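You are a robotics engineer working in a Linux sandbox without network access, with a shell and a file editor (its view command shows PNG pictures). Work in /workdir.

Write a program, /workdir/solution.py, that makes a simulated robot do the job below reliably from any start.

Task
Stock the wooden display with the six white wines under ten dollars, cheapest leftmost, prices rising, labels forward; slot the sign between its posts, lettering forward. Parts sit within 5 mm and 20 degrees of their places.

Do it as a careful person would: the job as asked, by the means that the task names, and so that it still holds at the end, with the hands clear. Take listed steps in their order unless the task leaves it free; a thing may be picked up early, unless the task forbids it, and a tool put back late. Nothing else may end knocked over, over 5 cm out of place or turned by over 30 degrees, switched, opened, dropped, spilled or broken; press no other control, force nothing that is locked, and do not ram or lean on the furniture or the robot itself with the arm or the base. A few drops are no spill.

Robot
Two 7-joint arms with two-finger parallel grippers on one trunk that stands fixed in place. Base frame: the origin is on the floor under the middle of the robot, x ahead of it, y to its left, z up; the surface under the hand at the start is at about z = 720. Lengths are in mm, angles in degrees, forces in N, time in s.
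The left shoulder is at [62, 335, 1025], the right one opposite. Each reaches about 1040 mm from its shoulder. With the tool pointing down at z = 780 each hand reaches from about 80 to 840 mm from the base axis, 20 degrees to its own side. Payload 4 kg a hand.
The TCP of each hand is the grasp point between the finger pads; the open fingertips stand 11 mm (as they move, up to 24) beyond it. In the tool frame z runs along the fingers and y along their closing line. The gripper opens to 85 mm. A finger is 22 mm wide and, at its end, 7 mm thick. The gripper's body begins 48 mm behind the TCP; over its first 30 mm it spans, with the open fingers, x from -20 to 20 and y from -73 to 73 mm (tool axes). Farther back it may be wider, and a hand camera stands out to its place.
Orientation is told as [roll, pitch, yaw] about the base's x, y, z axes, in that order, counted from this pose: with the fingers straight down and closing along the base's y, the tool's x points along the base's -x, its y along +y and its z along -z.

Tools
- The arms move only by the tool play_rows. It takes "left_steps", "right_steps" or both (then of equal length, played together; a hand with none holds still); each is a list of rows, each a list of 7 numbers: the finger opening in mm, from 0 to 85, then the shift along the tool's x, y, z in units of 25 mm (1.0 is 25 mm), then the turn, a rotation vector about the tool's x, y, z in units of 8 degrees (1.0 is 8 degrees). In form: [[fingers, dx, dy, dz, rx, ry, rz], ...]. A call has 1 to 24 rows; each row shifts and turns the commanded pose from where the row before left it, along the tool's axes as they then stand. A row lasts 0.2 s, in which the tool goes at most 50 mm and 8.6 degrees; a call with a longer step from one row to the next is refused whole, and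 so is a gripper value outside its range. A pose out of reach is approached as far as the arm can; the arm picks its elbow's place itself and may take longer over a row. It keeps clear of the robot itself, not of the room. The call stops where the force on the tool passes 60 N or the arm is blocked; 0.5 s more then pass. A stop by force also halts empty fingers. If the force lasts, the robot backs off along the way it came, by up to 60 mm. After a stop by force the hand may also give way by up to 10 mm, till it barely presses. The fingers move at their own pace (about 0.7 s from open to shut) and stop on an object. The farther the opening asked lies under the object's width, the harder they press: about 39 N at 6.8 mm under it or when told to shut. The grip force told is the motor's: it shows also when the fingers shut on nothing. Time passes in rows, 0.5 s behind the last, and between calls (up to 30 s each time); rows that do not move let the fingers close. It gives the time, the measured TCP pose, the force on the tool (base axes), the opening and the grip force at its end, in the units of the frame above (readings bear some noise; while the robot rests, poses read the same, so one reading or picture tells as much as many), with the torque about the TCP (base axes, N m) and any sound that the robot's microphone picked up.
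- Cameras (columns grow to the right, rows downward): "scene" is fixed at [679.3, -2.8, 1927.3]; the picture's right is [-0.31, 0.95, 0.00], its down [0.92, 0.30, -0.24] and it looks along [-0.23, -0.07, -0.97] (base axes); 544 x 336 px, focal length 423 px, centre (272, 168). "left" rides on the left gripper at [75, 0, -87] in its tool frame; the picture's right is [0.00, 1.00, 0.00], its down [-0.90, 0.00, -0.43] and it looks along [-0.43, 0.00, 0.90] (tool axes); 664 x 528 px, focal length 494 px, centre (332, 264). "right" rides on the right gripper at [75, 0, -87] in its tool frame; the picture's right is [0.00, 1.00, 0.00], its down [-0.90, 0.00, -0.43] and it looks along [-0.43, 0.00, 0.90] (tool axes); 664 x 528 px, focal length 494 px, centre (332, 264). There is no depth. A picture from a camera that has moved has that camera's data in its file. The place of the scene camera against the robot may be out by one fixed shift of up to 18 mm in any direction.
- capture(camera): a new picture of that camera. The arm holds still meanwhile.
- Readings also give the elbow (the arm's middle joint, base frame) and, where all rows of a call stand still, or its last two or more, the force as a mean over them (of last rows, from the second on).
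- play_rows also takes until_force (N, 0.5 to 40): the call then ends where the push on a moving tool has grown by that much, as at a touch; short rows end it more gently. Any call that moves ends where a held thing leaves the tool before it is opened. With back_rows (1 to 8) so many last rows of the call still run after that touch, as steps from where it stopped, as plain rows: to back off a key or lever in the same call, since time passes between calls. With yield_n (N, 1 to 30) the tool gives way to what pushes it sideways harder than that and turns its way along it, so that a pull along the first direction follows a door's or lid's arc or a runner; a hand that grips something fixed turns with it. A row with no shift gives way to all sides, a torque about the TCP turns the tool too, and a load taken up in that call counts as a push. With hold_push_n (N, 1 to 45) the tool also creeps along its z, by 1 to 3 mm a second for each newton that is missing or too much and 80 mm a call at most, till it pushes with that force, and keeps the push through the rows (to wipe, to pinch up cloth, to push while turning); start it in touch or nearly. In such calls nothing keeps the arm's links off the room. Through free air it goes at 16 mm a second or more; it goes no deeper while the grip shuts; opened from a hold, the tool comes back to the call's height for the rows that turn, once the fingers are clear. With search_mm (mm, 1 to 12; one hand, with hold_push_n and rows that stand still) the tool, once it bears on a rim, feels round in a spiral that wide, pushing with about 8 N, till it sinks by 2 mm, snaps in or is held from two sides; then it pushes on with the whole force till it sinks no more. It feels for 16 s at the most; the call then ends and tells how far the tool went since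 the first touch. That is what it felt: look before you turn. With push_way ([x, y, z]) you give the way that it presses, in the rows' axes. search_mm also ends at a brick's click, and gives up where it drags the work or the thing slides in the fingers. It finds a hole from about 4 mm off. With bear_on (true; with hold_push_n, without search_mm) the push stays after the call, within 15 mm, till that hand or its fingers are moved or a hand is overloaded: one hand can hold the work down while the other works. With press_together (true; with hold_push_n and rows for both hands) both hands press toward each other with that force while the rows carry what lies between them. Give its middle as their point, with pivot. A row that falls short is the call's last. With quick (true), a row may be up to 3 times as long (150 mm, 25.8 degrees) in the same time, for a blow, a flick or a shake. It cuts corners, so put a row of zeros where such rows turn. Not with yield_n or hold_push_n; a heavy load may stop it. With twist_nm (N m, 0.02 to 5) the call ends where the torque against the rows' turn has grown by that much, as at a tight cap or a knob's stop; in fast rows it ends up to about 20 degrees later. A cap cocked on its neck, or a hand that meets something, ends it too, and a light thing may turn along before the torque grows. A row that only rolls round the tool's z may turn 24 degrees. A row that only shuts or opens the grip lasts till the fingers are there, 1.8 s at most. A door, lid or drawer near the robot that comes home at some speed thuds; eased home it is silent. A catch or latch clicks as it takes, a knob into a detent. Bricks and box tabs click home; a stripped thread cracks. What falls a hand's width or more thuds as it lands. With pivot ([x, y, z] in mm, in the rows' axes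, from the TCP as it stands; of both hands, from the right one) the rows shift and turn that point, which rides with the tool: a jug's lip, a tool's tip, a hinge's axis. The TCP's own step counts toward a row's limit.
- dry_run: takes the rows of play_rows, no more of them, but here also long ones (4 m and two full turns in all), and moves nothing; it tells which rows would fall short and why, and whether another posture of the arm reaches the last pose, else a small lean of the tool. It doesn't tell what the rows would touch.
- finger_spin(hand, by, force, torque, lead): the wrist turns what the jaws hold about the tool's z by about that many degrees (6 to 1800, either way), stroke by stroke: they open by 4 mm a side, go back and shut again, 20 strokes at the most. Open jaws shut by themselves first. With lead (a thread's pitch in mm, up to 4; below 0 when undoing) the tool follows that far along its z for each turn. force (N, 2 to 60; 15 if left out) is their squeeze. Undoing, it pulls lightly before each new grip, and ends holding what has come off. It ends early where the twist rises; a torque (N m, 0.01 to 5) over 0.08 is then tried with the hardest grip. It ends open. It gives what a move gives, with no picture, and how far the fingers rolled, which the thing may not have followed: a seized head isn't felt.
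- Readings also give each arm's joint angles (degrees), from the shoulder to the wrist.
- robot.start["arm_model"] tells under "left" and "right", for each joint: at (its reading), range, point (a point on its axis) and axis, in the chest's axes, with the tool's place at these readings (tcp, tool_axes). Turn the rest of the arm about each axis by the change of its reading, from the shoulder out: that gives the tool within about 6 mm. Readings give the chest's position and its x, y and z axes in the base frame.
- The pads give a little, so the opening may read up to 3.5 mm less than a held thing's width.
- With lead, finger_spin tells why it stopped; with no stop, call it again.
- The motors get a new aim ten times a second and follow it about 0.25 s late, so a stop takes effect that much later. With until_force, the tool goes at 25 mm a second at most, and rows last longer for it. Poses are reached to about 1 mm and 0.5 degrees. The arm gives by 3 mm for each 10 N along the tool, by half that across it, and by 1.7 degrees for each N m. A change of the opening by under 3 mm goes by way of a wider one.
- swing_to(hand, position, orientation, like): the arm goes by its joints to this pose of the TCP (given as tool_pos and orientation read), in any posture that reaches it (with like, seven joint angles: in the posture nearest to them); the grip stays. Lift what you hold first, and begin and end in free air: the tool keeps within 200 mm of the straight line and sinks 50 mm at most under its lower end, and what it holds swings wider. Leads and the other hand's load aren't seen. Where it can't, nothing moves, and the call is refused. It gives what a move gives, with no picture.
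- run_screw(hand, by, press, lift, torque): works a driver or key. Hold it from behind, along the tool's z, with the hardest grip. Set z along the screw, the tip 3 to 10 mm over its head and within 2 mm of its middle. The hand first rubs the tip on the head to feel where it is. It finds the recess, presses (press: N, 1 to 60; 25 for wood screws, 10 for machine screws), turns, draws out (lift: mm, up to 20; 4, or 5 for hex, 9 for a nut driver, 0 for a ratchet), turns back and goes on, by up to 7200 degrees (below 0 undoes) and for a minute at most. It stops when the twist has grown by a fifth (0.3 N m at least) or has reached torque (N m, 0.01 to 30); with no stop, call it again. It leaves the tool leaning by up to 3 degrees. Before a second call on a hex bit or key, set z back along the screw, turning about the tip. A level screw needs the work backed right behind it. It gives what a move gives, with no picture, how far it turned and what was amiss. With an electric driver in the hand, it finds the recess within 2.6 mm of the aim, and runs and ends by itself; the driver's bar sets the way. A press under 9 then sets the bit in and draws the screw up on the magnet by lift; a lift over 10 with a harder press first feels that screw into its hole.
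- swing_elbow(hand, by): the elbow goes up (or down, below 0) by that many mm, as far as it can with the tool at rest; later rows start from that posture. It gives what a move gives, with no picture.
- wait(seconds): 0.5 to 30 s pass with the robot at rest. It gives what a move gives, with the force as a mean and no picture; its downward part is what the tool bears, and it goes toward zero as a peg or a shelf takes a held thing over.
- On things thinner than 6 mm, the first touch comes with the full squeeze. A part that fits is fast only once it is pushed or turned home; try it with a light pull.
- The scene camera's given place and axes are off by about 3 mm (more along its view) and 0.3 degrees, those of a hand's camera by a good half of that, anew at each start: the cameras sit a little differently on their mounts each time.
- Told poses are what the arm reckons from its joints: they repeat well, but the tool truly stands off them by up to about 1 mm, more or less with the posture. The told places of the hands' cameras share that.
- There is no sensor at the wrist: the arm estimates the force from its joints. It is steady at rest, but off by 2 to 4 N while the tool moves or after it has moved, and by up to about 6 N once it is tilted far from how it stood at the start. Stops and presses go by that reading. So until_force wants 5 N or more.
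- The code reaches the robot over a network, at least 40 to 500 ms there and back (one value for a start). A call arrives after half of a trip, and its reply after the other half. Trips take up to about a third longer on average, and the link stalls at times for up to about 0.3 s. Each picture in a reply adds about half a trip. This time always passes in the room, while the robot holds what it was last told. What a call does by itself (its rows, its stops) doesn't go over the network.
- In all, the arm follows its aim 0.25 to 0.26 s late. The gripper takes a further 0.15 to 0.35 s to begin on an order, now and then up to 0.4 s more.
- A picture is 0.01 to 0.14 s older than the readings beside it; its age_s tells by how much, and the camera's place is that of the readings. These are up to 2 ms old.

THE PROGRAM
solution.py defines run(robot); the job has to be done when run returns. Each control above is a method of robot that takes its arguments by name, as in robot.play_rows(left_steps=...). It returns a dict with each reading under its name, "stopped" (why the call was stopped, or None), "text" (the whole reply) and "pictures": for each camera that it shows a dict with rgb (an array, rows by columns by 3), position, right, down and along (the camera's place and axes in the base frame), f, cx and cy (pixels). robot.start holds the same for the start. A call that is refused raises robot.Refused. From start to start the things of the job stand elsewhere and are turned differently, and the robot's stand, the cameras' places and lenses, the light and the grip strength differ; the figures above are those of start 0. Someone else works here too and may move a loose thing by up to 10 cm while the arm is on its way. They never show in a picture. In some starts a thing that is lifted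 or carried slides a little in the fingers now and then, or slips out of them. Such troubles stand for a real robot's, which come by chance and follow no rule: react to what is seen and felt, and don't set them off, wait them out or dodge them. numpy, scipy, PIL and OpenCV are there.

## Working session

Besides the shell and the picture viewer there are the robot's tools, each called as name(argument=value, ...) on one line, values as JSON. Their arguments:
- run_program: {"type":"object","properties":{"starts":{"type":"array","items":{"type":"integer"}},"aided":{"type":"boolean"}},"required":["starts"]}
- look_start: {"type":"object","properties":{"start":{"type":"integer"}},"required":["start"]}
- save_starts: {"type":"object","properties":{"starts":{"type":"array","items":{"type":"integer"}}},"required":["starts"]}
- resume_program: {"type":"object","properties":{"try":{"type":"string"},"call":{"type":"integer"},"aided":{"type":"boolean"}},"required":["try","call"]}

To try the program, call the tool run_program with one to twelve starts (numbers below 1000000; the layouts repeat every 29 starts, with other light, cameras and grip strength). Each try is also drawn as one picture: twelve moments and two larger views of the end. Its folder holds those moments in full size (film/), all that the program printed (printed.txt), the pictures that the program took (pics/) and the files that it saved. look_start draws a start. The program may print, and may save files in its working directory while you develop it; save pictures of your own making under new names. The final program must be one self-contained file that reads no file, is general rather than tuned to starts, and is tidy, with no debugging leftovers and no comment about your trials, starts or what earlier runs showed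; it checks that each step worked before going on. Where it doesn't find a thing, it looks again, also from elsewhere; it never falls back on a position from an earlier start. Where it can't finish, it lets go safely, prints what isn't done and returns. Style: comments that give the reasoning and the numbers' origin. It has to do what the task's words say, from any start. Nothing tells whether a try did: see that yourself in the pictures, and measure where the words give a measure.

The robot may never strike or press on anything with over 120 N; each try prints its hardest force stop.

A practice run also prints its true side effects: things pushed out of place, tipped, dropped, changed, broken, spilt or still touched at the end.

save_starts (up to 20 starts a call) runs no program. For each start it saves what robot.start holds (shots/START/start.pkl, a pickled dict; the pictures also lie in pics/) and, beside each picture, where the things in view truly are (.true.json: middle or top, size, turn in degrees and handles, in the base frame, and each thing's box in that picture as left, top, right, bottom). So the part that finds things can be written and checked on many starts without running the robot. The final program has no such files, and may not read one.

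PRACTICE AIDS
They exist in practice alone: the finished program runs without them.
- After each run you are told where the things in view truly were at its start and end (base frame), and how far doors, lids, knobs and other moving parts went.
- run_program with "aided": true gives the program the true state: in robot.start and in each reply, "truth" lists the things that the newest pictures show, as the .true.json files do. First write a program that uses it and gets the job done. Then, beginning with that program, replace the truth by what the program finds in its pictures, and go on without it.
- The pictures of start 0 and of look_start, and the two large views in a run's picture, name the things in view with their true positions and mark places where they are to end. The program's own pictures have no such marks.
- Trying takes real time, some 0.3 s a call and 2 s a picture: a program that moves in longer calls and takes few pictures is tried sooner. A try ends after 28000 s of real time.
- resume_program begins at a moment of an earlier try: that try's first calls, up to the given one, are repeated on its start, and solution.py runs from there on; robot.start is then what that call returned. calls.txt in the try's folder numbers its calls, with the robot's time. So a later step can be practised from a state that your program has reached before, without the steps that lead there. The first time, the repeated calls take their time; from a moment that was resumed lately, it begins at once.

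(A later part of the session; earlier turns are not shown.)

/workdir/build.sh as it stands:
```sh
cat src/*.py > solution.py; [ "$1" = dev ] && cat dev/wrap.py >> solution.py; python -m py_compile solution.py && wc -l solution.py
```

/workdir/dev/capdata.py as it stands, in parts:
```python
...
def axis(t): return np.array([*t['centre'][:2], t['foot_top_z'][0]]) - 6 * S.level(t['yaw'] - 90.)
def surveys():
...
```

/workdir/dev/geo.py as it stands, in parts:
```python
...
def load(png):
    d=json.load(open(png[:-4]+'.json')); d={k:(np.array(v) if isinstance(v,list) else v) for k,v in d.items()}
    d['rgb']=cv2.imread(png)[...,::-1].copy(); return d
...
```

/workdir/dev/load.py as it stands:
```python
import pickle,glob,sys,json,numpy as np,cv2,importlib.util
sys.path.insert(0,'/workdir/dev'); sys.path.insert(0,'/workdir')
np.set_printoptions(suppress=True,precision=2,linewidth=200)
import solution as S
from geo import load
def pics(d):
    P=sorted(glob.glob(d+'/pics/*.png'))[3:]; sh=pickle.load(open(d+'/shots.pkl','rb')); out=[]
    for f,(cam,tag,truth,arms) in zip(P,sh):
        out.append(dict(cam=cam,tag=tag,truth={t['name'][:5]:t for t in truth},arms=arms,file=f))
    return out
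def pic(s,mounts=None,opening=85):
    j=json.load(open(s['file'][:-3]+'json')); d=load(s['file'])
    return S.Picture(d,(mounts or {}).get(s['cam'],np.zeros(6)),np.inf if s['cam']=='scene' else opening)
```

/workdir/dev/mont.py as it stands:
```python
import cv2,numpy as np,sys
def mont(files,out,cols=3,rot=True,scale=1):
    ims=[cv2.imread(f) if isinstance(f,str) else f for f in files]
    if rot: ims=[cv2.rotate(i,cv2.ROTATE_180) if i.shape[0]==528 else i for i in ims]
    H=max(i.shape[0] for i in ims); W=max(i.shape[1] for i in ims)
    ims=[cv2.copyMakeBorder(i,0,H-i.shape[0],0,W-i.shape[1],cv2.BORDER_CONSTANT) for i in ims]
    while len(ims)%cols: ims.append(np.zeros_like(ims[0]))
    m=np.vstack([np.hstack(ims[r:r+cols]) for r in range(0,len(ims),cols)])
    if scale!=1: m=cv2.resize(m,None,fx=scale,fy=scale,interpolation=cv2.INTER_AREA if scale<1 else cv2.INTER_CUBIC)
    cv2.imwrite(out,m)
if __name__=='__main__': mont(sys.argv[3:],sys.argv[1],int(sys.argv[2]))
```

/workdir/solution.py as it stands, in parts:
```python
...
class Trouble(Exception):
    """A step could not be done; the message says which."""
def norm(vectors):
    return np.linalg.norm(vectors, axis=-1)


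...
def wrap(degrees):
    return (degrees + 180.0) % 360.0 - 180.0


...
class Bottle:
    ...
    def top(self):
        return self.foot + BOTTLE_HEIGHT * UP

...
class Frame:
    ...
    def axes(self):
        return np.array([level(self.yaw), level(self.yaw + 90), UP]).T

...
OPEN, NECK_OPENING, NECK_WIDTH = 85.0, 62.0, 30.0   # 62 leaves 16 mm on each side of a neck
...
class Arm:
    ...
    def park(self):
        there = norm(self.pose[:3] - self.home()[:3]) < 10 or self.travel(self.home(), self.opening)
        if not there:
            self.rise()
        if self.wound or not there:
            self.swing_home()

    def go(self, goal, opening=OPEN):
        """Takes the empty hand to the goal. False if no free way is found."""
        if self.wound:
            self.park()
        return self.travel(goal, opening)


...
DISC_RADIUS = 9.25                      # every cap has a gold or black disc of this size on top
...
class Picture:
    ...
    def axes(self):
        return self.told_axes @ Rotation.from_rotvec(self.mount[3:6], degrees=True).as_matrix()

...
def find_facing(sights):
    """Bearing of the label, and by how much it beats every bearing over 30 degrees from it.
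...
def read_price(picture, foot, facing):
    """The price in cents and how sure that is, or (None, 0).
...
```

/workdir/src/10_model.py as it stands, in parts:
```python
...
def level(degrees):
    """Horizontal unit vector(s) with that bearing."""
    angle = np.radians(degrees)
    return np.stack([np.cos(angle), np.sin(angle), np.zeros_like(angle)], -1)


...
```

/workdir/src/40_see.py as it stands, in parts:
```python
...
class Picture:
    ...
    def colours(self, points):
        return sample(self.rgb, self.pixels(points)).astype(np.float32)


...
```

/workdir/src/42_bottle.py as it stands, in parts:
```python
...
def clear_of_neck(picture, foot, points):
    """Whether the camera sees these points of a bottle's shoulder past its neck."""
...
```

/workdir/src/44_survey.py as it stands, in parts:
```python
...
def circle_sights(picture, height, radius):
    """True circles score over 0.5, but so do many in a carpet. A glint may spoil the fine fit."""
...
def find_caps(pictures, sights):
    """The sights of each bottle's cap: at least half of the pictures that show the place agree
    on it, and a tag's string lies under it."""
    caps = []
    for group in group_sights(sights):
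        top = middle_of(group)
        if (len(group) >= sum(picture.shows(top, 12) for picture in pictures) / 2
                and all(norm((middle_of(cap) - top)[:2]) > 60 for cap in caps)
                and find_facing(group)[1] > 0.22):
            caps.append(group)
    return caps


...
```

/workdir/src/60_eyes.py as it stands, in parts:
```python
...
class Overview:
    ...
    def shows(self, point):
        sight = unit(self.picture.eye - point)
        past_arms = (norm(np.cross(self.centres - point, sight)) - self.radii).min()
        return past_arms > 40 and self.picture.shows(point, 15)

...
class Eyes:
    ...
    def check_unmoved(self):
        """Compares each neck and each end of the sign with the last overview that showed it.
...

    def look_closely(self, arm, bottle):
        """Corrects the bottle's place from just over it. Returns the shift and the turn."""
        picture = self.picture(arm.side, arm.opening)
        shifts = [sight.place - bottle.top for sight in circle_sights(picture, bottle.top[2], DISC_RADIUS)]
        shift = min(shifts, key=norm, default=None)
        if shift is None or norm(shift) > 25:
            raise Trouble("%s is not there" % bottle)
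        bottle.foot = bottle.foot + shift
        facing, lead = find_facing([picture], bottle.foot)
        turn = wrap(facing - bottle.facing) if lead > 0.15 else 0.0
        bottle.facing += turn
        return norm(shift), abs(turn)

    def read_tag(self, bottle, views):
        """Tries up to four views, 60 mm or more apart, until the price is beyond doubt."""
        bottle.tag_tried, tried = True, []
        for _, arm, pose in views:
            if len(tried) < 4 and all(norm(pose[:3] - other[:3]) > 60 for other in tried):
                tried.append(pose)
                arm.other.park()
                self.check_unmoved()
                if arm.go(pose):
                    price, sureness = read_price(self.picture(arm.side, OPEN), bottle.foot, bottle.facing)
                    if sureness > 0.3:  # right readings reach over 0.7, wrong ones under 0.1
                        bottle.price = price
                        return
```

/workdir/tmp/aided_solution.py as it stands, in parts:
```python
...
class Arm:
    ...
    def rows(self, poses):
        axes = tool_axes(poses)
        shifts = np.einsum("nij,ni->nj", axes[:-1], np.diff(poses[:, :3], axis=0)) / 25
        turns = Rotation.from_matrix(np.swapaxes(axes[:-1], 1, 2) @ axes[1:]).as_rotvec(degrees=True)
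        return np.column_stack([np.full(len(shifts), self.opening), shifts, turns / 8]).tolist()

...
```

```bash
cd /workdir && for d in runs/01[45]_* runs/022*; do echo $d $(stat -c %y $d/solution.py | cut -c12-19) $(stat -c %y $d/calls.txt | cut -c12-19) $(stat -c %y $d/film.png | cut -c12-19) $(wc -l < $d/calls.txt) $(ls $d/pics/*.png | wc -l); done
python - <<'EOF'
s=open('/workdir/src/60_eyes.py').read()
a=s.index('    def look_closely'); 
s=s[:a]+'''    def look_closely(self, arm, bottle):
        """Corrects the bottle's place from just over it. Returns the shift and the turn."""
        picture = self.picture(arm.side, arm.opening)
        sights = [sight for sight in circle_sights(picture, bottle.top[2], DISC_RADIUS)
                  if sight.score > 0.55 and norm(sight.foot - bottle.foot) < 25]
        if not sights:
            raise Trouble("%s is not there" % bottle)
        shift = sights[0].foot - bottle.foot
        facing, lead = find_facing(sights[:1])
        turn = wrap(facing - bottle.facing) if lead > 0.15 else 0.0
        # What was known and what is seen now are each good to 2 mm: small differences are split.
        bottle.foot = bottle.foot + (shift / 2 if norm(shift) < 4 else shift)
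        bottle.facing += turn
        return norm(shift), abs(turn)

    def read_tag(self, bottle, views):
        """Tries up to four views, 60 mm or more apart, until the price is beyond doubt."""
        tried = []
        for _, arm, pose in views:
            if len(tried) < 4 and all(norm(pose[:3] - other[:3]) > 60 for other in tried):
                tried.append(pose)
                arm.other.park()
                self.check_unmoved()
                if arm.go(pose):
                    picture = self.picture(arm.side, OPEN)
                    price, sureness = read_price(picture, bottle.foot, bottle.facing)
                    if sureness > 0.3:  # right readings reach over 0.7, wrong ones under 0.1
                        bottle.price = price
                        return
        bottle.tag_tried = True
'''
open('/workdir/src/60_eyes.py','w').write(s)
s=open('/workdir/src/44_survey.py').read()
s=s.replace("find_facing(group)[1] > 0.22","find_facing(group)[1] > 0.25")
open('/workdir/src/44_survey.py','w').write(s)
EOF
sh build.sh; cat > tmp/closetest.py <<'EOF'
import sys; sys.path.insert(0,'/workdir/dev')
from capdata import *
def one(d):
    out=[]
    for s in pics(d):
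        if s['tag'].startswith(('pre','post','look_closely')) and s['cam']!='scene':
            p=pic(s,None,62); tt={k:axis(v)+296*S.UP for k,v in s['truth'].items() if k!='chalk'}
            pose=np.array(s['arms'][s['cam']][0] if isinstance(s['arms'],dict) else s['arms'][0]) if 0 else None
            tool=p.told_axes; k=min(tt,key=lambda k:S.norm(tt[k]-p.eye-150*p.axes[:,2]))
            if S.norm(tt[k]-p.eye-150*p.axes[:,2])>60: continue
            ss=[x for x in S.circle_sights(p,tt[k][2],9.25) if S.norm(x.place-tt[k])<25]
            out.append((ss[0].score if ss else 0,S.norm(ss[0].place-tt[k]) if ss else 99,ss[0].clean if ss else 0,len(ss),S.find_facing(ss[:1])[1] if ss else 0,abs(S.wrap(S.find_facing(ss[:1])[0]-s['truth'][k]['yaw']+90)) if ss else 0,s['file'][14:]))
    return out
with mp.Pool(2) as P: R=sum(P.map(one,sorted(glob.glob('/workdir/runs/01[245]_*')+['/workdir/runs/022_start2'])),[])
A=np.array([r[:6] for r in R],float); print(len(A)); print(np.percentile(A,[0,1,5,50,95,99,100],axis=0))
print([r for r in R if r[0]<0.6 or r[1]>6 or (r[4]>0.15 and r[5]>7)])
EOF
python tmp/closetest.py
```

```text
runs/014_start5 20:05:00 00:00:00 00:00:00 307 69
runs/015_start11 20:23:48 00:00:00 00:00:00 210 64
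runs/015_start14 20:24:10 00:00:00 00:00:00 227 76
runs/015_start17 20:24:10 00:00:00 00:00:00 225 67
runs/015_start35 20:23:48 00:00:00 00:00:00 152 50
runs/015_start39 20:24:08 00:00:00 00:00:00 237 69
runs/015_start42 20:23:48 00:00:00 00:00:00 200 62
runs/015_start48 20:23:48 00:00:00 00:00:00 212 64
runs/015_start7 20:24:10 00:00:00 00:00:00 231 63
runs/022_start2 21:50:09 00:00:00 00:00:00 394 147
1874 solution.py
136
[[  0.     0.17   0.     0.     0.     0.  ]
 [  0.65   0.19   1.     1.     0.02   0.  ]
 [  0.75   0.28   1.     1.     0.08   0.  ]
 [  0.94   1.45   1.     1.     0.32   2.  ]
 [  0.98   3.07   1.     2.     0.58   6.  ]
 [  0.99   3.3    1.     2.65   0.72 131.95]
 [  0.99  99.     1.     3.     0.74 162.  ]]
[(0, 99, 0, 0, 0, 0, '015_start35/pics/165_right.png')]
```

```bash
cd /workdir && sh build.sh dev
```

```text
1939 solution.py
```

run_program(starts=[1,3,4,8,9,12,13,15,18,19,35,14], aided=true)

```text
start 1: the program ran to its end; ended at 721 s after 377 calls; force stops 0; side effects: none; picture: runs/023_start1/film.png
truly, at the start (base frame, mm): pinot gris bottle middle [400.0, 453.0, 868.0], turned 83.0 degrees; riesling bottle middle [688.0, -434.0, 868.0], turned 23.0 degrees; chenin blanc bottle middle [470.0, -454.0, 868.0], turned -79.0 degrees; chardonnay bottle middle [447.0, 19.0, 868.0], turned -24.0 degrees; sauvignon blanc bottle middle [680.0, 353.0, 868.0], turned 170.0 degrees; viognier bottle middle [345.0, -427.0, 868.0], turned -90.0 degrees; chalkboard sign middle [365.0, -35.0, 773.0], turned -90.0 degrees; muscadet bottle middle [339.0, -283.0, 868.0], turned -114.0 degrees; merlot bottle middle [339.0, 343.0, 868.0], turned -76.0 degrees
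truly, at the end (base frame, mm): pinot gris bottle middle [568.0, 190.0, 886.0], turned -88.0 degrees; riesling bottle middle [568.0, 100.0, 886.0], turned -89.0 degrees; chenin blanc bottle middle [568.0, 9.0, 886.0], turned -91.0 degrees; chardonnay bottle middle [571.0, -81.0, 886.0], turned -88.0 degrees; sauvignon blanc bottle middle [570.0, -168.0, 886.0], turned -90.0 degrees; viognier bottle middle [570.0, -259.0, 886.0], turned -92.0 degrees; chalkboard sign middle [651.0, -35.0, 1092.0], turned -90.0 degrees; merlot bottle middle [339.0, 343.0, 868.0], turned -76.0 degrees; semillon bottle middle [530.0, 452.0, 868.0], turned -60.0 degrees; gamay bottle middle [340.0, -541.0, 868.0], turned -130.0 degrees
Trouble: the sign seems to have been moved.
Done: from the left $5.99, $6.99, $7.49, $8.49, $8.99, $9.79

start 3: the program ran to its end; ended at 584 s after 336 calls; force stops 0; side effects: none; picture: runs/023_start3/film.png
truly, at the start (base frame, mm): pinot gris bottle middle [406.0, 334.0, 868.0], turned 161.0 degrees; riesling bottle middle [408.0, -302.0, 868.0], turned 0.0 degrees; chenin blanc bottle middle [693.0, -292.0, 868.0], turned -71.0 degrees; chardonnay bottle middle [404.0, 111.0, 868.0], turned -87.0 degrees; sauvignon blanc bottle middle [776.0, 283.0, 868.0], turned 4.0 degrees; viognier bottle middle [509.0, -463.0, 868.0], turned -43.0 degrees; chalkboard sign middle [315.0, 15.0, 773.0], turned -90.0 degrees; merlot bottle middle [289.0, 393.0, 868.0], turned -76.0 degrees; muscadet bottle middle [289.0, -233.0, 868.0], turned -114.0 degrees; semillon bottle middle [480.0, 502.0, 868.0], turned -60.0 degrees
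truly, at the end (base frame, mm): pinot gris bottle middle [521.0, 240.0, 886.0], turned -91.0 degrees; riesling bottle middle [518.0, 152.0, 886.0], turned -89.0 degrees; chenin blanc bottle middle [518.0, 61.0, 886.0], turned -89.0 degrees; chardonnay bottle middle [518.0, -29.0, 886.0], turned -91.0 degrees; sauvignon blanc bottle middle [518.0, -119.0, 886.0], turned -90.0 degrees; viognier bottle middle [519.0, -210.0, 886.0], turned -90.0 degrees; chalkboard sign middle [600.0, 16.0, 1092.0], turned -90.0 degrees; semillon bottle middle [480.0, 502.0, 868.0], turned -60.0 degrees; merlot bottle middle [289.0, 393.0, 868.0], turned -76.0 degrees
Done: from the left $5.99, $6.99, $7.49, $8.49, $8.99, $9.79

start 4: the program ran to its end; ended at 1767 s after 1167 calls; force stops 0; side effects: none; picture: runs/023_start4/film.png
truly, at the start (base frame, mm): pinot gris bottle middle [354.0, 493.0, 868.0], turned -164.0 degrees; riesling bottle middle [797.0, -410.0, 868.0], turned 39.0 degrees; chenin blanc bottle middle [567.0, -480.0, 868.0], turned 55.0 degrees; chardonnay bottle middle [718.0, 321.0, 868.0], turned -90.0 degrees; sauvignon blanc bottle middle [465.0, 153.0, 868.0], turned 117.0 degrees; viognier bottle middle [453.0, -399.0, 868.0], turned 0.0 degrees; chalkboard sign middle [365.0, -35.0, 773.0], turned -90.0 degrees; muscadet bottle middle [339.0, -283.0, 868.0], turned -114.0 degrees; merlot bottle middle [339.0, 344.0, 868.0], turned -76.0 degrees
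truly, at the end (base frame, mm): pinot gris bottle middle [570.0, 190.0, 886.0], turned -92.0 degrees; riesling bottle middle [569.0, 99.0, 886.0], turned -87.0 degrees; chenin blanc bottle middle [569.0, 12.0, 886.0], turned -91.0 degrees; chardonnay bottle middle [569.0, -80.0, 886.0], turned -94.0 degrees; sauvignon blanc bottle middle [569.0, -168.0, 886.0], turned -90.0 degrees; viognier bottle middle [567.0, -259.0, 886.0], turned -89.0 degrees; chalkboard sign middle [650.0, -36.0, 1092.0], turned -90.0 degrees; merlot bottle middle [339.0, 344.0, 868.0], turned -76.0 degrees; semillon bottle middle [530.0, 452.0, 868.0], turned -60.0 degrees; gamay bottle middle [340.0, -541.0, 868.0], turned -130.0 degrees
Trouble: the bottle for $9.79 at (453, -393) slipped in the fingers.
Trouble: the bottle for $8.99 at (460, 150) slipped in the fingers.
Trouble: the sign seems to have been moved.
Trouble: the bottle for $6.99 at (794, -405) slipped in the fingers.
Trouble: the bottle for $8.49 at (724, 321) doesn't go into its place.
Trouble: no grip is free for the sign.
Trouble: no grip is free for the sign.
Trouble: no grip is free for the sign.
Done: from the left $5.99, $6.99, $7.49, $8.49, $8.99, $9.79

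start 8: the program ran to its end; ended at 963 s after 476 calls; force stops 0; side effects: none; picture: runs/023_start8/film.png
truly, at the start (base frame, mm): pinot gris bottle middle [454.0, 421.0, 868.0], turned -43.0 degrees; riesling bottle middle [490.0, -309.0, 868.0], turned 50.0 degrees; chenin blanc bottle middle [706.0, -280.0, 868.0], turned -2.0 degrees; chardonnay bottle middle [433.0, 159.0, 868.0], turned 167.0 degrees; sauvignon blanc bottle middle [334.0, 301.0, 868.0], turned 104.0 degrees; viognier bottle middle [335.0, -326.0, 868.0], turned 86.0 degrees; chalkboard sign middle [315.0, 65.0, 773.0], turned -90.0 degrees; muscadet bottle middle [289.0, -183.0, 868.0], turned -114.0 degrees
truly, at the end (base frame, mm): pinot gris bottle middle [520.0, 290.0, 886.0], turned -90.0 degrees; riesling bottle middle [520.0, 199.0, 886.0], turned -89.0 degrees; chenin blanc bottle middle [519.0, 108.0, 886.0], turned -90.0 degrees; chardonnay bottle middle [519.0, 19.0, 886.0], turned -93.0 degrees; sauvignon blanc bottle middle [519.0, -71.0, 886.0], turned -90.0 degrees; viognier bottle middle [519.0, -161.0, 886.0], turned -90.0 degrees; chalkboard sign middle [600.0, 64.0, 1092.0], turned -90.0 degrees; semillon bottle middle [480.0, 552.0, 868.0], turned -60.0 degrees; merlot bottle middle [289.0, 443.0, 868.0], turned -76.0 degrees
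Trouble: the sign didn't get to the posts.
Trouble: the sign didn't get to the posts.
Done: from the left $5.99, $6.99, $7.49, $8.49, $8.99, $9.79

start 9: the program ran to its end; ended at 557 s after 331 calls; force stops 0; side effects: none; picture: runs/023_start9/film.png
truly, at the start (base frame, mm): pinot gris bottle middle [396.0, 349.0, 868.0], turned 0.0 degrees; riesling bottle middle [705.0, -108.0, 868.0], turned 76.0 degrees; chenin blanc bottle middle [576.0, -321.0, 868.0], turned 126.0 degrees; chardonnay bottle middle [330.0, 550.0, 868.0], turned -82.0 degrees; sauvignon blanc bottle middle [702.0, 248.0, 868.0], turned -66.0 degrees; viognier bottle middle [391.0, 73.0, 868.0], turned 1.0 degrees; chalkboard sign middle [315.0, 65.0, 773.0], turned -90.0 degrees; merlot bottle middle [289.0, 443.0, 868.0], turned -76.0 degrees
truly, at the end (base frame, mm): pinot gris bottle middle [520.0, 290.0, 886.0], turned -90.0 degrees; riesling bottle middle [520.0, 199.0, 886.0], turned -88.0 degrees; chenin blanc bottle middle [520.0, 109.0, 886.0], turned -88.0 degrees; chardonnay bottle middle [518.0, 19.0, 886.0], turned -91.0 degrees; sauvignon blanc bottle middle [520.0, -72.0, 886.0], turned -92.0 degrees; viognier bottle middle [519.0, -162.0, 886.0], turned -89.0 degrees; chalkboard sign middle [601.0, 64.0, 1092.0], turned -90.0 degrees; semillon bottle middle [480.0, 552.0, 868.0], turned -60.0 degrees; merlot bottle middle [289.0, 443.0, 868.0], turned -76.0 degrees
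Done: from the left $5.99, $6.99, $7.49, $8.49, $8.99, $9.79

start 12: the program ran to its end; ended at 759 s after 390 calls; force stops 0; side effects: none; picture: runs/023_start12/film.png
truly, at the start (base frame, mm): pinot gris bottle middle [355.0, 459.0, 868.0], turned -172.0 degrees; riesling bottle middle [467.0, -149.0, 868.0], turned -103.0 degrees; chenin blanc bottle middle [743.0, -325.0, 868.0], turned 105.0 degrees; chardonnay bottle middle [478.0, 227.0, 868.0], turned 4.0 degrees; sauvignon blanc bottle middle [614.0, 300.0, 868.0], turned -41.0 degrees; viognier bottle middle [622.0, -424.0, 868.0], turned 80.0 degrees; chalkboard sign middle [365.0, -35.0, 773.0], turned -90.0 degrees; merlot bottle middle [339.0, 343.0, 868.0], turned -76.0 degrees; muscadet bottle middle [339.0, -283.0, 868.0], turned -114.0 degrees; semillon bottle middle [530.0, 452.0, 868.0], turned -60.0 degrees
truly, at the end (base frame, mm): pinot gris bottle middle [569.0, 190.0, 886.0], turned -93.0 degrees; riesling bottle middle [569.0, 98.0, 886.0], turned -91.0 degrees; chenin blanc bottle middle [570.0, 11.0, 886.0], turned -88.0 degrees; chardonnay bottle middle [569.0, -81.0, 886.0], turned -90.0 degrees; sauvignon blanc bottle middle [570.0, -172.0, 886.0], turned -92.0 degrees; viognier bottle middle [568.0, -261.0, 886.0], turned -88.0 degrees; chalkboard sign middle [651.0, -35.0, 1092.0], turned -90.0 degrees; merlot bottle middle [339.0, 343.0, 868.0], turned -76.0 degrees; semillon bottle middle [530.0, 452.0, 868.0], turned -60.0 degrees; gamay bottle middle [340.0, -541.0, 868.0], turned -130.0 degrees
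Trouble: the sign seems to have been moved.
Done: from the left $5.99, $6.99, $7.49, $8.49, $8.99, $9.79

start 13: the program ran to its end; ended at 1319 s after 709 calls; force stops 0; side effects: none; picture: runs/023_start13/film.png
truly, at the start (base frame, mm): pinot gris bottle middle [360.0, 452.0, 868.0], turned -179.0 degrees; riesling bottle middle [722.0, -357.0, 868.0], turned -106.0 degrees; chenin blanc bottle middle [432.0, -530.0, 868.0], turned -178.0 degrees; chardonnay bottle middle [398.0, -40.0, 868.0], turned -105.0 degrees; sauvignon blanc bottle middle [662.0, 180.0, 868.0], turned -96.0 degrees; viognier bottle middle [556.0, -417.0, 868.0], turned 25.0 degrees; chalkboard sign middle [315.0, -35.0, 773.0], turned -90.0 degrees; muscadet bottle middle [289.0, -283.0, 868.0], turned -114.0 degrees; merlot bottle middle [289.0, 344.0, 868.0], turned -76.0 degrees
truly, at the end (base frame, mm): pinot gris bottle middle [519.0, 190.0, 886.0], turned -93.0 degrees; riesling bottle middle [518.0, 100.0, 886.0], turned -90.0 degrees; chenin blanc bottle middle [520.0, 10.0, 886.0], turned -92.0 degrees; chardonnay bottle middle [519.0, -81.0, 886.0], turned -92.0 degrees; sauvignon blanc bottle middle [518.0, -171.0, 886.0], turned -90.0 degrees; viognier bottle middle [518.0, -262.0, 886.0], turned -89.0 degrees; semillon bottle middle [480.0, 452.0, 868.0], turned -60.0 degrees; merlot bottle middle [289.0, 344.0, 868.0], turned -76.0 degrees
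Trouble: the right arm didn't get through: the hand fell short of its aim.
Trouble: the bottle for $7.49 at (431, -537) slipped in the fingers.
Trouble: the sign didn't get to the posts.
Trouble: no grip is free for the sign.
Trouble: no grip is free for the sign.
Trouble: no grip is free for the sign.
Trouble: no grip is free for the sign.
Trouble: no grip is free for the sign.
Trouble: no grip is free for the sign.
Not done: the sign isn't slotted.

start 15: the program ran to its end; ended at 616 s after 365 calls; force stops 0; side effects: none; picture: runs/023_start15/film.png
truly, at the start (base frame, mm): pinot gris bottle middle [403.0, 476.0, 868.0], turned -68.0 degrees; riesling bottle middle [560.0, -352.0, 868.0], turned 145.0 degrees; chenin blanc bottle middle [578.0, -538.0, 868.0], turned 72.0 degrees; chardonnay bottle middle [477.0, 72.0, 868.0], turned 149.0 degrees; sauvignon blanc bottle middle [691.0, 330.0, 868.0], turned -78.0 degrees; viognier bottle middle [330.0, -412.0, 868.0], turned 156.0 degrees; chalkboard sign middle [365.0, -35.0, 773.0], turned -90.0 degrees; muscadet bottle middle [339.0, -283.0, 868.0], turned -114.0 degrees; merlot bottle middle [339.0, 344.0, 868.0], turned -76.0 degrees; semillon bottle middle [530.0, 452.0, 868.0], turned -60.0 degrees
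truly, at the end (base frame, mm): pinot gris bottle middle [571.0, 190.0, 886.0], turned -90.0 degrees; riesling bottle middle [570.0, 98.0, 886.0], turned -91.0 degrees; chenin blanc bottle middle [571.0, 11.0, 886.0], turned -90.0 degrees; chardonnay bottle middle [571.0, -79.0, 886.0], turned -92.0 degrees; sauvignon blanc bottle middle [567.0, -170.0, 886.0], turned -90.0 degrees; viognier bottle middle [571.0, -261.0, 886.0], turned -90.0 degrees; chalkboard sign middle [651.0, -36.0, 1092.0], turned -90.0 degrees; merlot bottle middle [339.0, 344.0, 868.0], turned -76.0 degrees; semillon bottle middle [530.0, 452.0, 868.0], turned -60.0 degrees; gamay bottle middle [340.0, -541.0, 868.0], turned -130.0 degrees
Trouble: no grip is free for the sign.
Done: from the left $5.99, $6.99, $7.49, $8.49, $8.99, $9.79

start 18: the program ran to its end; ended at 641 s after 316 calls; force stops 0; side effects: none; picture: runs/023_start18/film.png
truly, at the start (base frame, mm): pinot gris bottle middle [442.0, 383.0, 868.0], turned -79.0 degrees; riesling bottle middle [581.0, -320.0, 868.0], turned -74.0 degrees; chenin blanc bottle middle [410.0, -351.0, 868.0], turned 178.0 degrees; chardonnay bottle middle [382.0, 147.0, 868.0], turned -90.0 degrees; sauvignon blanc bottle middle [393.0, 273.0, 868.0], turned -7.0 degrees; viognier bottle middle [290.0, -312.0, 868.0], turned -120.0 degrees; chalkboard sign middle [315.0, 65.0, 773.0], turned -90.0 degrees; muscadet bottle middle [289.0, -183.0, 868.0], turned -114.0 degrees; merlot bottle middle [289.0, 443.0, 868.0], turned -76.0 degrees
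truly, at the end (base frame, mm): pinot gris bottle middle [519.0, 291.0, 886.0], turned -89.0 degrees; riesling bottle middle [521.0, 201.0, 886.0], turned -91.0 degrees; chenin blanc bottle middle [521.0, 111.0, 886.0], turned -90.0 degrees; chardonnay bottle middle [520.0, 21.0, 886.0], turned -90.0 degrees; sauvignon blanc bottle middle [518.0, -69.0, 886.0], turned -91.0 degrees; viognier bottle middle [521.0, -161.0, 886.0], turned -90.0 degrees; chalkboard sign middle [600.0, 66.0, 1092.0], turned -90.0 degrees; semillon bottle middle [480.0, 552.0, 868.0], turned -60.0 degrees; merlot bottle middle [289.0, 443.0, 868.0], turned -76.0 degrees
Done: from the left $5.99, $6.99, $7.49, $8.49, $8.99, $9.79

start 19: the program ran to its end; ended at 670 s after 336 calls; force stops 0; side effects: none; picture: runs/023_start19/film.png
truly, at the start (base frame, mm): pinot gris bottle middle [395.0, 578.0, 868.0], turned 128.0 degrees; riesling bottle middle [718.0, -178.0, 868.0], turned -110.0 degrees; chenin blanc bottle middle [749.0, -398.0, 868.0], turned -79.0 degrees; chardonnay bottle middle [436.0, 45.0, 868.0], turned 177.0 degrees; sauvignon blanc bottle middle [498.0, 383.0, 868.0], turned -22.0 degrees; viognier bottle middle [556.0, -412.0, 868.0], turned -74.0 degrees; chalkboard sign middle [365.0, 65.0, 773.0], turned -90.0 degrees; muscadet bottle middle [339.0, -183.0, 868.0], turned -114.0 degrees; merlot bottle middle [339.0, 443.0, 868.0], turned -76.0 degrees
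truly, at the end (base frame, mm): pinot gris bottle middle [571.0, 291.0, 886.0], turned -89.0 degrees; riesling bottle middle [568.0, 200.0, 886.0], turned -90.0 degrees; chenin blanc bottle middle [568.0, 109.0, 886.0], turned -91.0 degrees; chardonnay bottle middle [570.0, 20.0, 886.0], turned -91.0 degrees; sauvignon blanc bottle middle [569.0, -70.0, 886.0], turned -89.0 degrees; viognier bottle middle [569.0, -160.0, 886.0], turned -91.0 degrees; chalkboard sign middle [650.0, 66.0, 1093.0], turned -90.0 degrees; merlot bottle middle [339.0, 443.0, 868.0], turned -76.0 degrees; semillon bottle middle [530.0, 552.0, 868.0], turned -60.0 degrees; gamay bottle middle [340.0, -441.0, 868.0], turned -130.0 degrees
Done: from the left $5.99, $6.99, $7.49, $8.49, $8.99, $9.79

start 35: the program ran to its end; ended at 829 s after 518 calls; force stops 0; side effects: none; picture: runs/023_start35/film.png
truly, at the start (base frame, mm): pinot gris bottle middle [412.0, 408.0, 868.0], turned 88.0 degrees; riesling bottle middle [481.0, -221.0, 868.0], turned -4.0 degrees; chenin blanc bottle middle [746.0, -237.0, 868.0], turned 104.0 degrees; chardonnay bottle middle [438.0, 156.0, 868.0], turned -12.0 degrees; sauvignon blanc bottle middle [736.0, 276.0, 868.0], turned -139.0 degrees; viognier bottle middle [639.0, -443.0, 868.0], turned -142.0 degrees; chalkboard sign middle [365.0, -85.0, 773.0], turned -90.0 degrees; merlot bottle middle [339.0, 293.0, 868.0], turned -76.0 degrees; muscadet bottle middle [339.0, -333.0, 868.0], turned -114.0 degrees
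truly, at the end (base frame, mm): pinot gris bottle middle [568.0, 139.0, 886.0], turned -90.0 degrees; riesling bottle middle [570.0, 51.0, 886.0], turned -88.0 degrees; chenin blanc bottle middle [571.0, -40.0, 886.0], turned -93.0 degrees; chardonnay bottle middle [569.0, -130.0, 886.0], turned -90.0 degrees; sauvignon blanc bottle middle [570.0, -220.0, 886.0], turned -90.0 degrees; viognier bottle middle [567.0, -311.0, 886.0], turned -91.0 degrees; chalkboard sign middle [650.0, -86.0, 1092.0], turned -90.0 degrees; semillon bottle middle [530.0, 402.0, 868.0], turned -60.0 degrees; gamay bottle middle [340.0, -591.0, 868.0], turned -130.0 degrees
Trouble: the bottle for $9.79 at (644, -448) slipped in the fingers.
Trouble: the bottle for $7.49 at (576, -41) seems to have been moved.
Trouble: the bottle for $8.99 at (417, 154) slipped in the fingers.
Done: from the left $5.99, $6.99, $7.49, $8.49, $8.99, $9.79

start 14: the program ran to its end; ended at 515 s after 392 calls; force stops 0; side effects: none; picture: runs/023_start14/film.png
truly, at the start (base frame, mm): pinot gris bottle middle [305.0, 672.0, 868.0], turned -8.0 degrees; riesling bottle middle [548.0, -183.0, 868.0], turned 134.0 degrees; chenin blanc bottle middle [333.0, -207.0, 868.0], turned 132.0 degrees; chardonnay bottle middle [351.0, 418.0, 868.0], turned 120.0 degrees; sauvignon blanc bottle middle [673.0, 336.0, 868.0], turned 146.0 degrees; viognier bottle middle [679.0, -306.0, 868.0], turned -168.0 degrees; chalkboard sign middle [315.0, 165.0, 773.0], turned -90.0 degrees; muscadet bottle middle [289.0, -83.0, 868.0], turned -114.0 degrees; merlot bottle middle [289.0, 543.0, 868.0], turned -76.0 degrees; semillon bottle middle [480.0, 652.0, 868.0], turned -60.0 degrees
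truly, at the end (base frame, mm): pinot gris bottle middle [305.0, 672.0, 868.0], turned -8.0 degrees; riesling bottle middle [548.0, -183.0, 868.0], turned 134.0 degrees; chenin blanc bottle middle [333.0, -207.0, 868.0], turned 132.0 degrees; chardonnay bottle middle [351.0, 418.0, 868.0], turned 120.0 degrees; sauvignon blanc bottle middle [673.0, 336.0, 868.0], turned 146.0 degrees; viognier bottle middle [679.0, -306.0, 868.0], turned -168.0 degrees; chalkboard sign middle [315.0, 165.0, 773.0], turned -90.0 degrees; semillon bottle middle [480.0, 652.0, 868.0], turned -60.0 degrees; merlot bottle middle [289.0, 543.0, 868.0], turned -76.0 degrees
Trouble: 5 of the 6 wines are found.
Trouble: 5 of the 6 wines are found.
Trouble: 5 of the 6 wines are found.
Trouble: 5 of the 6 wines are found.
Trouble: 5 of the 6 wines are found.
Trouble: 5 of the 6 wines are found.
Trouble: 5 of the 6 wines are found.
Trouble: 5 of the 6 wines are found.
Trouble: 5 of the 6 wines are found.
Not done: the sign isn't slotted.
Not done: 5 of the 6 wines are known.
```

```bash
cd /workdir && head -32 runs/023_start14/log.txt | cut -c1-170; echo; grep -n "SIGN\|raised\|stop\|tried" runs/023_start13/log.txt | cut -c1-230 | head -60
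```

```text
[45 67] SURVEY display [525.  164.9] -0.12 sign [315.2 165.1] -0.13 10
[45 67]      the bottle at (670, 331) facing 56 True sauvi err [ 0.5 -0.5  0. ] f0 tilt 0
[45 67]      the bottle at (544, -187) facing 44 True riesl err [ 0.2 -0.1  0. ] f0 tilt 0
[45 67]      the bottle at (486, 655) facing -150 True pinot err [179.8 -23.3   0. ] f-52 tilt 0
[45 67]      the bottle at (295, -85) facing 156 True cheni err [-34.  126.2   0. ] f114 tilt 0
[45 67]      the bottle at (680, -313) facing 98 True viogn err [-0.3 -0.8  0. ] f-4 tilt 0
[45 67]      the bottle at (346, 415) facing 30 True chard err [0.3 0.4 0. ] f0 tilt 0
[45 67]      the bottle at (328, -211) facing 42 True cheni err [-0.8  0.4  0. ] f0 tilt 0
[45 67]      the bottle at (296, 545) facing -164 False pinot err [ -10.2 -132.5    0. ] f-66 tilt 0
[45 67]      the bottle at (306, 678) facing -98 False pinot err [ 0.3 -0.2  0. ] f0 tilt 0
[45 67]      the bottle at (294, -345) facing 142 False gamay? err [-0.3 -0.   0. ] f2 tilt 0
[49 90] TAG the bottle for $12.49 at (486, 655) 1.73 semil
[53 98] TAG the bottle for $8.99 at (670, 331) 1.85 sauvi
[57 102] TAG the bottle for $8.49 at (346, 415) 1.82 chard
[63 112] TAG the bottle for $10.99 at (295, -85) 1.69 musca
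[67 118] TAG the bottle for $7.49 at (328, -211) 1.82 cheni
[71 123] TAG the bottle for $6.99 at (544, -187) 1.73 riesl
[74 126] TAG the bottle for $9.79 at (680, -313) 1.72 viogn
[116 175] SURVEY display [525.  164.9] -0.12 sign [321.1 155.2] -0.09 10
[116 175]      the bottle for $8.99 at (670, 330) facing 54 True sauvi err [ 0.5 -0.7  0. ] f-2 tilt 0
[116 175]      the bottle for $10.99 at (295, -84) facing 158 True musca? err [0.4 1.1 0. ] f2 tilt 0
[116 175]      the bottle for $9.79 at (680, -312) facing 102 True viogn err [-0.4 -0.5  0. ] f0 tilt 0
[116 175]      the bottle for $12.49 at (486, 655) facing -150 True semil? err [ 0.4 -0.3  0. ] f0 tilt 0
[116 175]      the bottle for $6.99 at (544, -187) facing 42 True riesl err [0.2 0.3 0. ] f-2 tilt 0
[116 175]      the bottle at (295, 545) facing -166 False merlo? err [0.4 0.9 0. ] f0 tilt 0
[116 175]      the bottle for $8.49 at (346, 415) facing 30 True chard err [0.2 0.1 0. ] f0 tilt 0
[116 175]      the bottle for $7.49 at (328, -210) facing 42 True cheni err [-0.6  0.7  0. ] f0 tilt 0
[116 175]      the bottle at (294, -345) facing 138 False gamay? err [-0.2  0.1  0. ] f-2 tilt 0
[116 175]      the bottle at (306, 678) facing -98 False pinot err [ 0.2 -0.3  0. ] f0 tilt 0
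[154 220] SURVEY display [525.  164.9] -0.12 sign [316.9 165.2] -1.15 10
[154 220]      the bottle for $8.99 at (670, 330) facing 56 True sauvi err [ 0.6 -0.8  0. ] f0 tilt 0
[154 220]      the bottle for $6.99 at (544, -187) facing 42 True riesl err [0.2 0.1 0. ] f-2 tilt 0

19:[112 234]    raised in read_tag the right arm didn't get through: the hand fell short of its aim
80:[283 559]    stop run stopped in row 2 (right hand): the force on the tool changed by as much as was asked; the commanded pose now l
81:[286 565]    raised in run the bottle for $7.49 at (431, -537) slipped in the fingers
130:[433 851] SIGN left [314.4 -35.6 809.  -90.   30.    0. ] 0.0 100
131:[441 877]    stop run stopped in row 8 (left hand): the held thing left the tool; the commanded pose is now the measured one
132:[443 880]    raised in run the sign didn't get to the posts
```

```bash
cd /workdir && for k in 8 15 4; do echo == $k; grep "SIGN\|raised\|stop\|tried" runs/023_start$k/log.txt | grep -v "stop None\|stop run stopped" | cut -c1-200 | tail -32; done
```

```text
== 8
[276 566] SIGN right [314.1  63.2 809.   90.1  33.    0. ] 0.0 86
[296 625]    raised in run the sign didn't get to the posts
[344 717] SIGN right [314.2  61.9 809.   89.9  33.    0. ] 0.0 86
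[356 748]    raised in run the sign didn't get to the posts
[438 883] SIGN right [314.2  62.3 809.   90.1  33.    0. ] 0.0 86
[467 946]    stop try_slots stopped in row 5 (right hand): the force on the tool changed by as much as was asked; the commanded pose now l
[468 946]    tried (75.0, 1.5) True
== 15
[332 555] SIGN right [366.6 -34.6 809.   90.   33.    0. ] 4.0 120
[356 603]    stop try_slots stopped in row 5 (right hand): the force on the tool changed by as much as was asked; the commanded pose now l
[357 603]    tried (75.0, 1.5) True
== 4
[124 214]    raised in run the bottle for $9.79 at (453, -393) slipped in the fingers
[242 393]    raised in run the bottle for $8.99 at (460, 150) slipped in the fingers
[336 554]    raised in check_unmoved the sign seems to have been moved
[336 554]    raised in run the sign seems to have been moved
[417 692]    raised in run the bottle for $6.99 at (794, -405) slipped in the fingers
[669 989]    raised in stand_at the bottle for $8.49 at (724, 321) doesn't go into its place
[766 1126]    raised in run the bottle for $8.49 at (724, 321) doesn't go into its place
[1129 1698] SIGN right [365.  -34.8 809.   89.9  33.    0. ] 4.0 119
[1156 1750]    stop try_slots stopped in row 5 (right hand): the force on the tool changed by as much as was asked; the commanded pose now l
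[1158 1752]    stop try_slots stopped in row 2 (right hand): the force on the tool changed by as much as was asked; the commanded pose now l
[1159 1752]    tried (75.0, 1.5) True
```

```bash
cd /workdir && cat > tmp/w.py <<'EOF'
import sys; sys.path.insert(0,'/workdir/dev')
from load import *
from mont import mont
d='/workdir/runs/023_start14'; sh=pics(d); M=pickle.load(open(d+'/mounts.pkl','rb')); ims=[]
for s in sh[1:17]:
    if s['cam']=='scene': continue
    p=pic(s,M); o=[]
    for foot in ([306,678,720.],[296,545,720.],[486,655,720.]):
        foot=np.array(foot)
        if p.shows(foot+296*S.UP):
            pts=foot+29*S.level(S.FACINGS)+203*S.UP; pts=pts[S.clear_of_neck(p,foot,pts)]; o.append((foot[1],np.median(p.colours(pts),0),p.brightness))
    if o: print(s['file'][-12:],o); ims.append(s['file'])
mont(ims[-3:],'tmp/a.png',3)
EOF
python tmp/w.py
```

```text
046_left.png [(np.float64(655.0), array([62., 59., 26.], dtype=float32), np.float64(97.0))]
048_left.png [(np.float64(678.0), array([45., 36., 18.], dtype=float32), np.float64(99.0)), (np.float64(545.0), array([19.5, 16. ,  8. ], dtype=float32), np.float64(99.0)), (np.float64(655.0), array([60. , 56. , 27.5], dtype=float32), np.float64(99.0))]
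050_left.png [(np.float64(678.0), array([42.5, 33. , 15.5], dtype=float32), np.float64(76.0)), (np.float64(545.0), array([17., 14.,  6.], dtype=float32), np.float64(76.0)), (np.float64(655.0), array([59., 56., 26.], dtype=float32), np.float64(76.0))]
053_left.png [(np.float64(545.0), array([16., 16.,  9.], dtype=float32), np.float64(88.0)), (np.float64(655.0), array([63., 60., 29.], dtype=float32), np.float64(88.0))]
```

View /workdir/tmp/a.png

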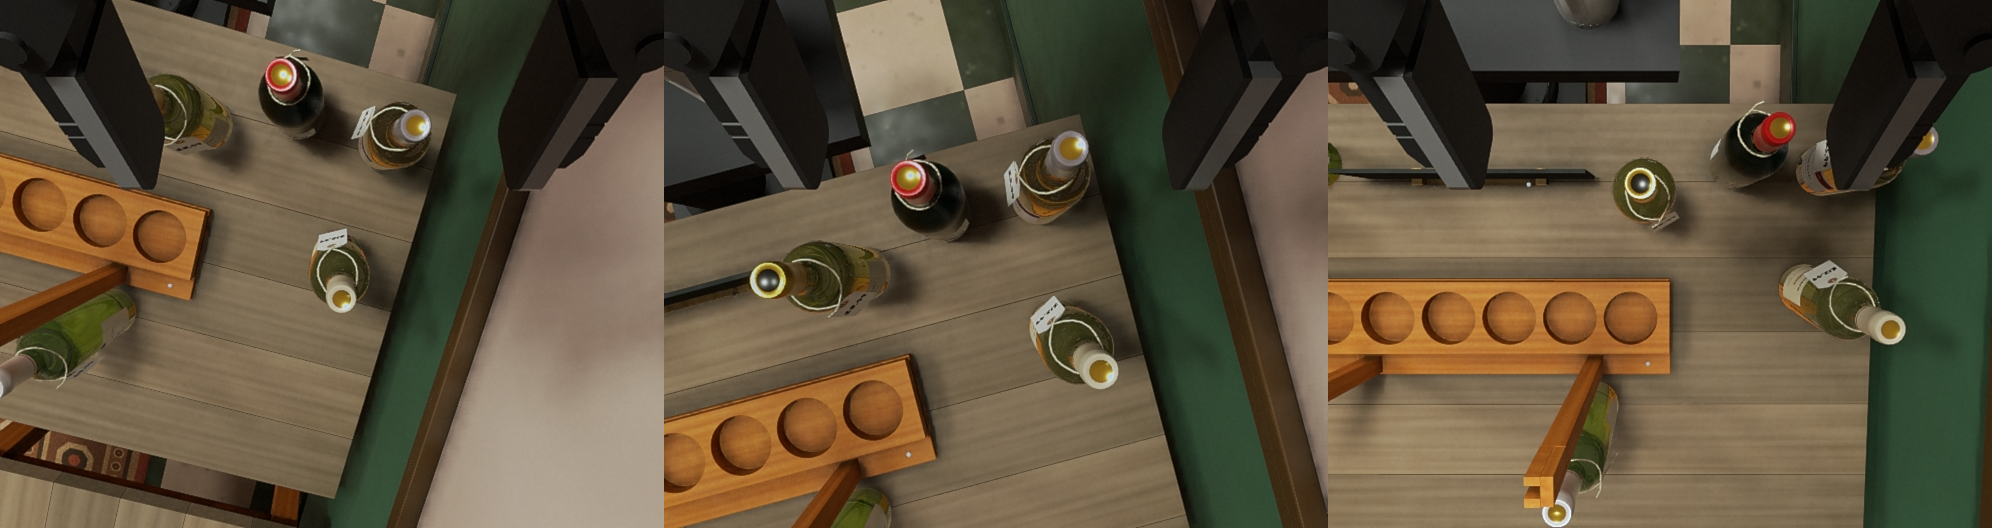

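```bash
cd /workdir && cat > dev/white.py <<'EOF'
import sys; sys.path.insert(0,'/workdir/dev')
from capdata import *
def one(a):
    d,cur,T=a; rows=[]
    try: M=pickle.load(open(d+'/mounts.pkl','rb'))
    except Exception: M=None
    P=[pic(s,M) for s in cur]
    for k,v in T.items():
        top=axis(v)+296*S.UP; C=[]
        for p in P:
            if not p.shows(top,12): continue
            foot=top-296*S.UP
            pts=foot+29*S.level(S.FACINGS)+203*S.UP; pts=pts[S.clear_of_neck(p,foot,pts)]
            C+=list(p.colours(pts)/p.brightness)
        if C: rows.append((k,d[14:],np.percentile(C,[25,50,75],axis=0),top))
    return rows
if __name__=='__main__':
    sv=surveys(); print(len(sv))
    with mp.Pool(2) as P: R=sum(P.map(one,sv),[])
    pickle.dump(R,open('/workdir/tmp/white.pkl','wb'))
    for k in sorted({r[0] for r in R}):
        A=np.array([r[2] for r in R if r[0]==k]); print(k,len(A),'G25',np.percentile(A[:,0,1],[0,50,100]),'G50',np.percentile(A[:,1,1],[0,5,50,95,100]),'R50',np.percentile(A[:,1,0],[0,5,50,95,100]),'G-B',np.percentile(A[:,1,1]-A[:,1,2],[0,50,100]),'R-B',np.percentile(A[:,1,0]-A[:,1,2],[0,50,100]))
EOF
time python dev/white.py; grep -h SURVEY runs/023_*/log.txt | awk '{s=""; for(i=3;i<=NF;i++) s=s" "$i; print s}' | sed 's/.*sign//' | tr -d '[]' | awk '{x=$1; y=$2; dx=x-(int((x-290)/50)*50+315); dy=y-(int((y+110+500)/50)*50-85-500); printf "%.1f,%.1f,%s  ", dx,dy,$3}'
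```

```text
77
chard 75 G25 [0.47 0.57 1.42] G50 [0.55 0.56 0.64 1.11 1.5 ] R50 [0.64 0.66 0.72 1.74 1.87] G-B [0.27 0.35 0.59] R-B [0.33 0.43 1.36]
cheni 75 G25 [0.49 0.6  1.07] G50 [0.57 0.58 0.68 1.   1.19] R50 [0.65 0.68 0.77 1.14 1.94] G-B [0.27 0.35 0.67] R-B [0.33 0.45 1.41]
gamay 75 G25 [0.1  0.16 0.72] G50 [0.17 0.19 0.21 0.48 1.18] R50 [0.19 0.21 0.24 0.58 1.32] G-B [0.08 0.1  0.21] R-B [0.1  0.13 0.4 ]
merlo 75 G25 [0.12 0.16 0.26] G50 [0.17 0.18 0.21 0.29 0.41] R50 [0.16 0.18 0.23 0.35 0.44] G-B [0.07 0.09 0.17] R-B [0.07 0.11 0.25]
musca 75 G25 [0.58 0.69 0.81] G50 [0.68 0.7  0.75 0.87 0.95] R50 [0.63 0.66 0.7  0.94 1.17] G-B [0.4  0.46 0.58] R-B [0.33 0.42 0.78]
pinot 74 G25 [0.3  0.43 1.06] G50 [0.37 0.39 0.57 0.9  1.18] R50 [0.48 0.49 0.77 1.23 1.67] G-B [0.19 0.3  0.55] R-B [0.29 0.52 1.19]
riesl 75 G25 [0.52 0.63 1.3 ] G50 [0.59 0.61 0.72 1.12 1.4 ] R50 [0.55 0.62 0.69 1.55 1.84] G-B [0.31 0.4  0.57] R-B [0.29 0.37 1.31]
sauvi 76 G25 [0.47 0.57 1.02] G50 [0.51 0.58 0.66 0.98 1.22] R50 [0.54 0.58 0.64 1.36 1.87] G-B [0.28 0.36 0.66] R-B [0.26 0.35 1.35]
semil 75 G25 [0.47 0.54 0.71] G50 [0.53 0.6  0.66 0.77 0.81] R50 [0.61 0.64 0.73 0.87 0.92] G-B [0.26 0.35 0.43] R-B [0.31 0.4  0.58]
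viogn 75 G25 [0.38 0.51 1.12] G50 [0.44 0.47 0.62 0.92 1.21] R50 [0.71 0.75 0.87 1.48 1.72] G-B [0.22 0.37 0.55] R-B [0.44 0.61 1.23]
-21.2,1.3,-90.14  2.3,0.3,-1.28  -0.7,0.5,0.00  13.5,-0.9,-90.17  -0.7,-0.9,-0.04  -0.6,-0.9,-0.03  -0.7,-0.8,0.00  -0.7,-0.6,0.08  -0.6,-0.7,0.03  -0.6,-0.6,0.03  -1.9,0.0,-90.11  -10.6,-18.0,-1.33  -22.4,0.0,-90.13  -15.8,0.0,-90.10  -11.3,23.5,0.13  21.0,23.9,-0.25  0.2,0.1,-0.13  6.1,-9.8,-0.09  1.9,0.2,-1.15  0.0,0.2,-0.17  0.2,-0.1,-0.18  0.2,0.1,-0.10  0.1,-0.1,-0.09  13.4,0.0,-4.53  0.1,0.3,-0.13  1.8,0.1,0.00  -2.7,2.1,-89.99  1.6,0.4,0.02  -28.0,-44.7,-84.89  -0.1,0.6,-0.05  -36.6,-63.6,-51.39  -1.1,-0.4,0.00  0.1,1.0,-0.04  3.7,0.9,-1.41  -38.5,-13.4,85.20  -44.4,14.9,83.45  -28.4,-16.3,85.72  0.7,-0.4,0.00  0.8,-0.8,-0.01  0.2,0.4,0.00  -0.1,0.4,-0.05  7.4,2.3,-89.99  -0.1,0.7,-0.01  0.2,0.5,-0.03  -29.7,19.5,-6.93  -72.4,21.9,3.93  -37.2,20.2,85.52  -13.3,2.7,-89.83  0.0,0.2,-0.08  -1.0,-1.7,0.01  -0.9,-1.8,0.12  -0.8,-3.1,-0.12  -0.8,-2.7,0.12  0.8,-0.6,-0.19  0.8,-0.9,-0.19  
real	0m17.876s
user	0m25.265s
sys	0m2.210s
```

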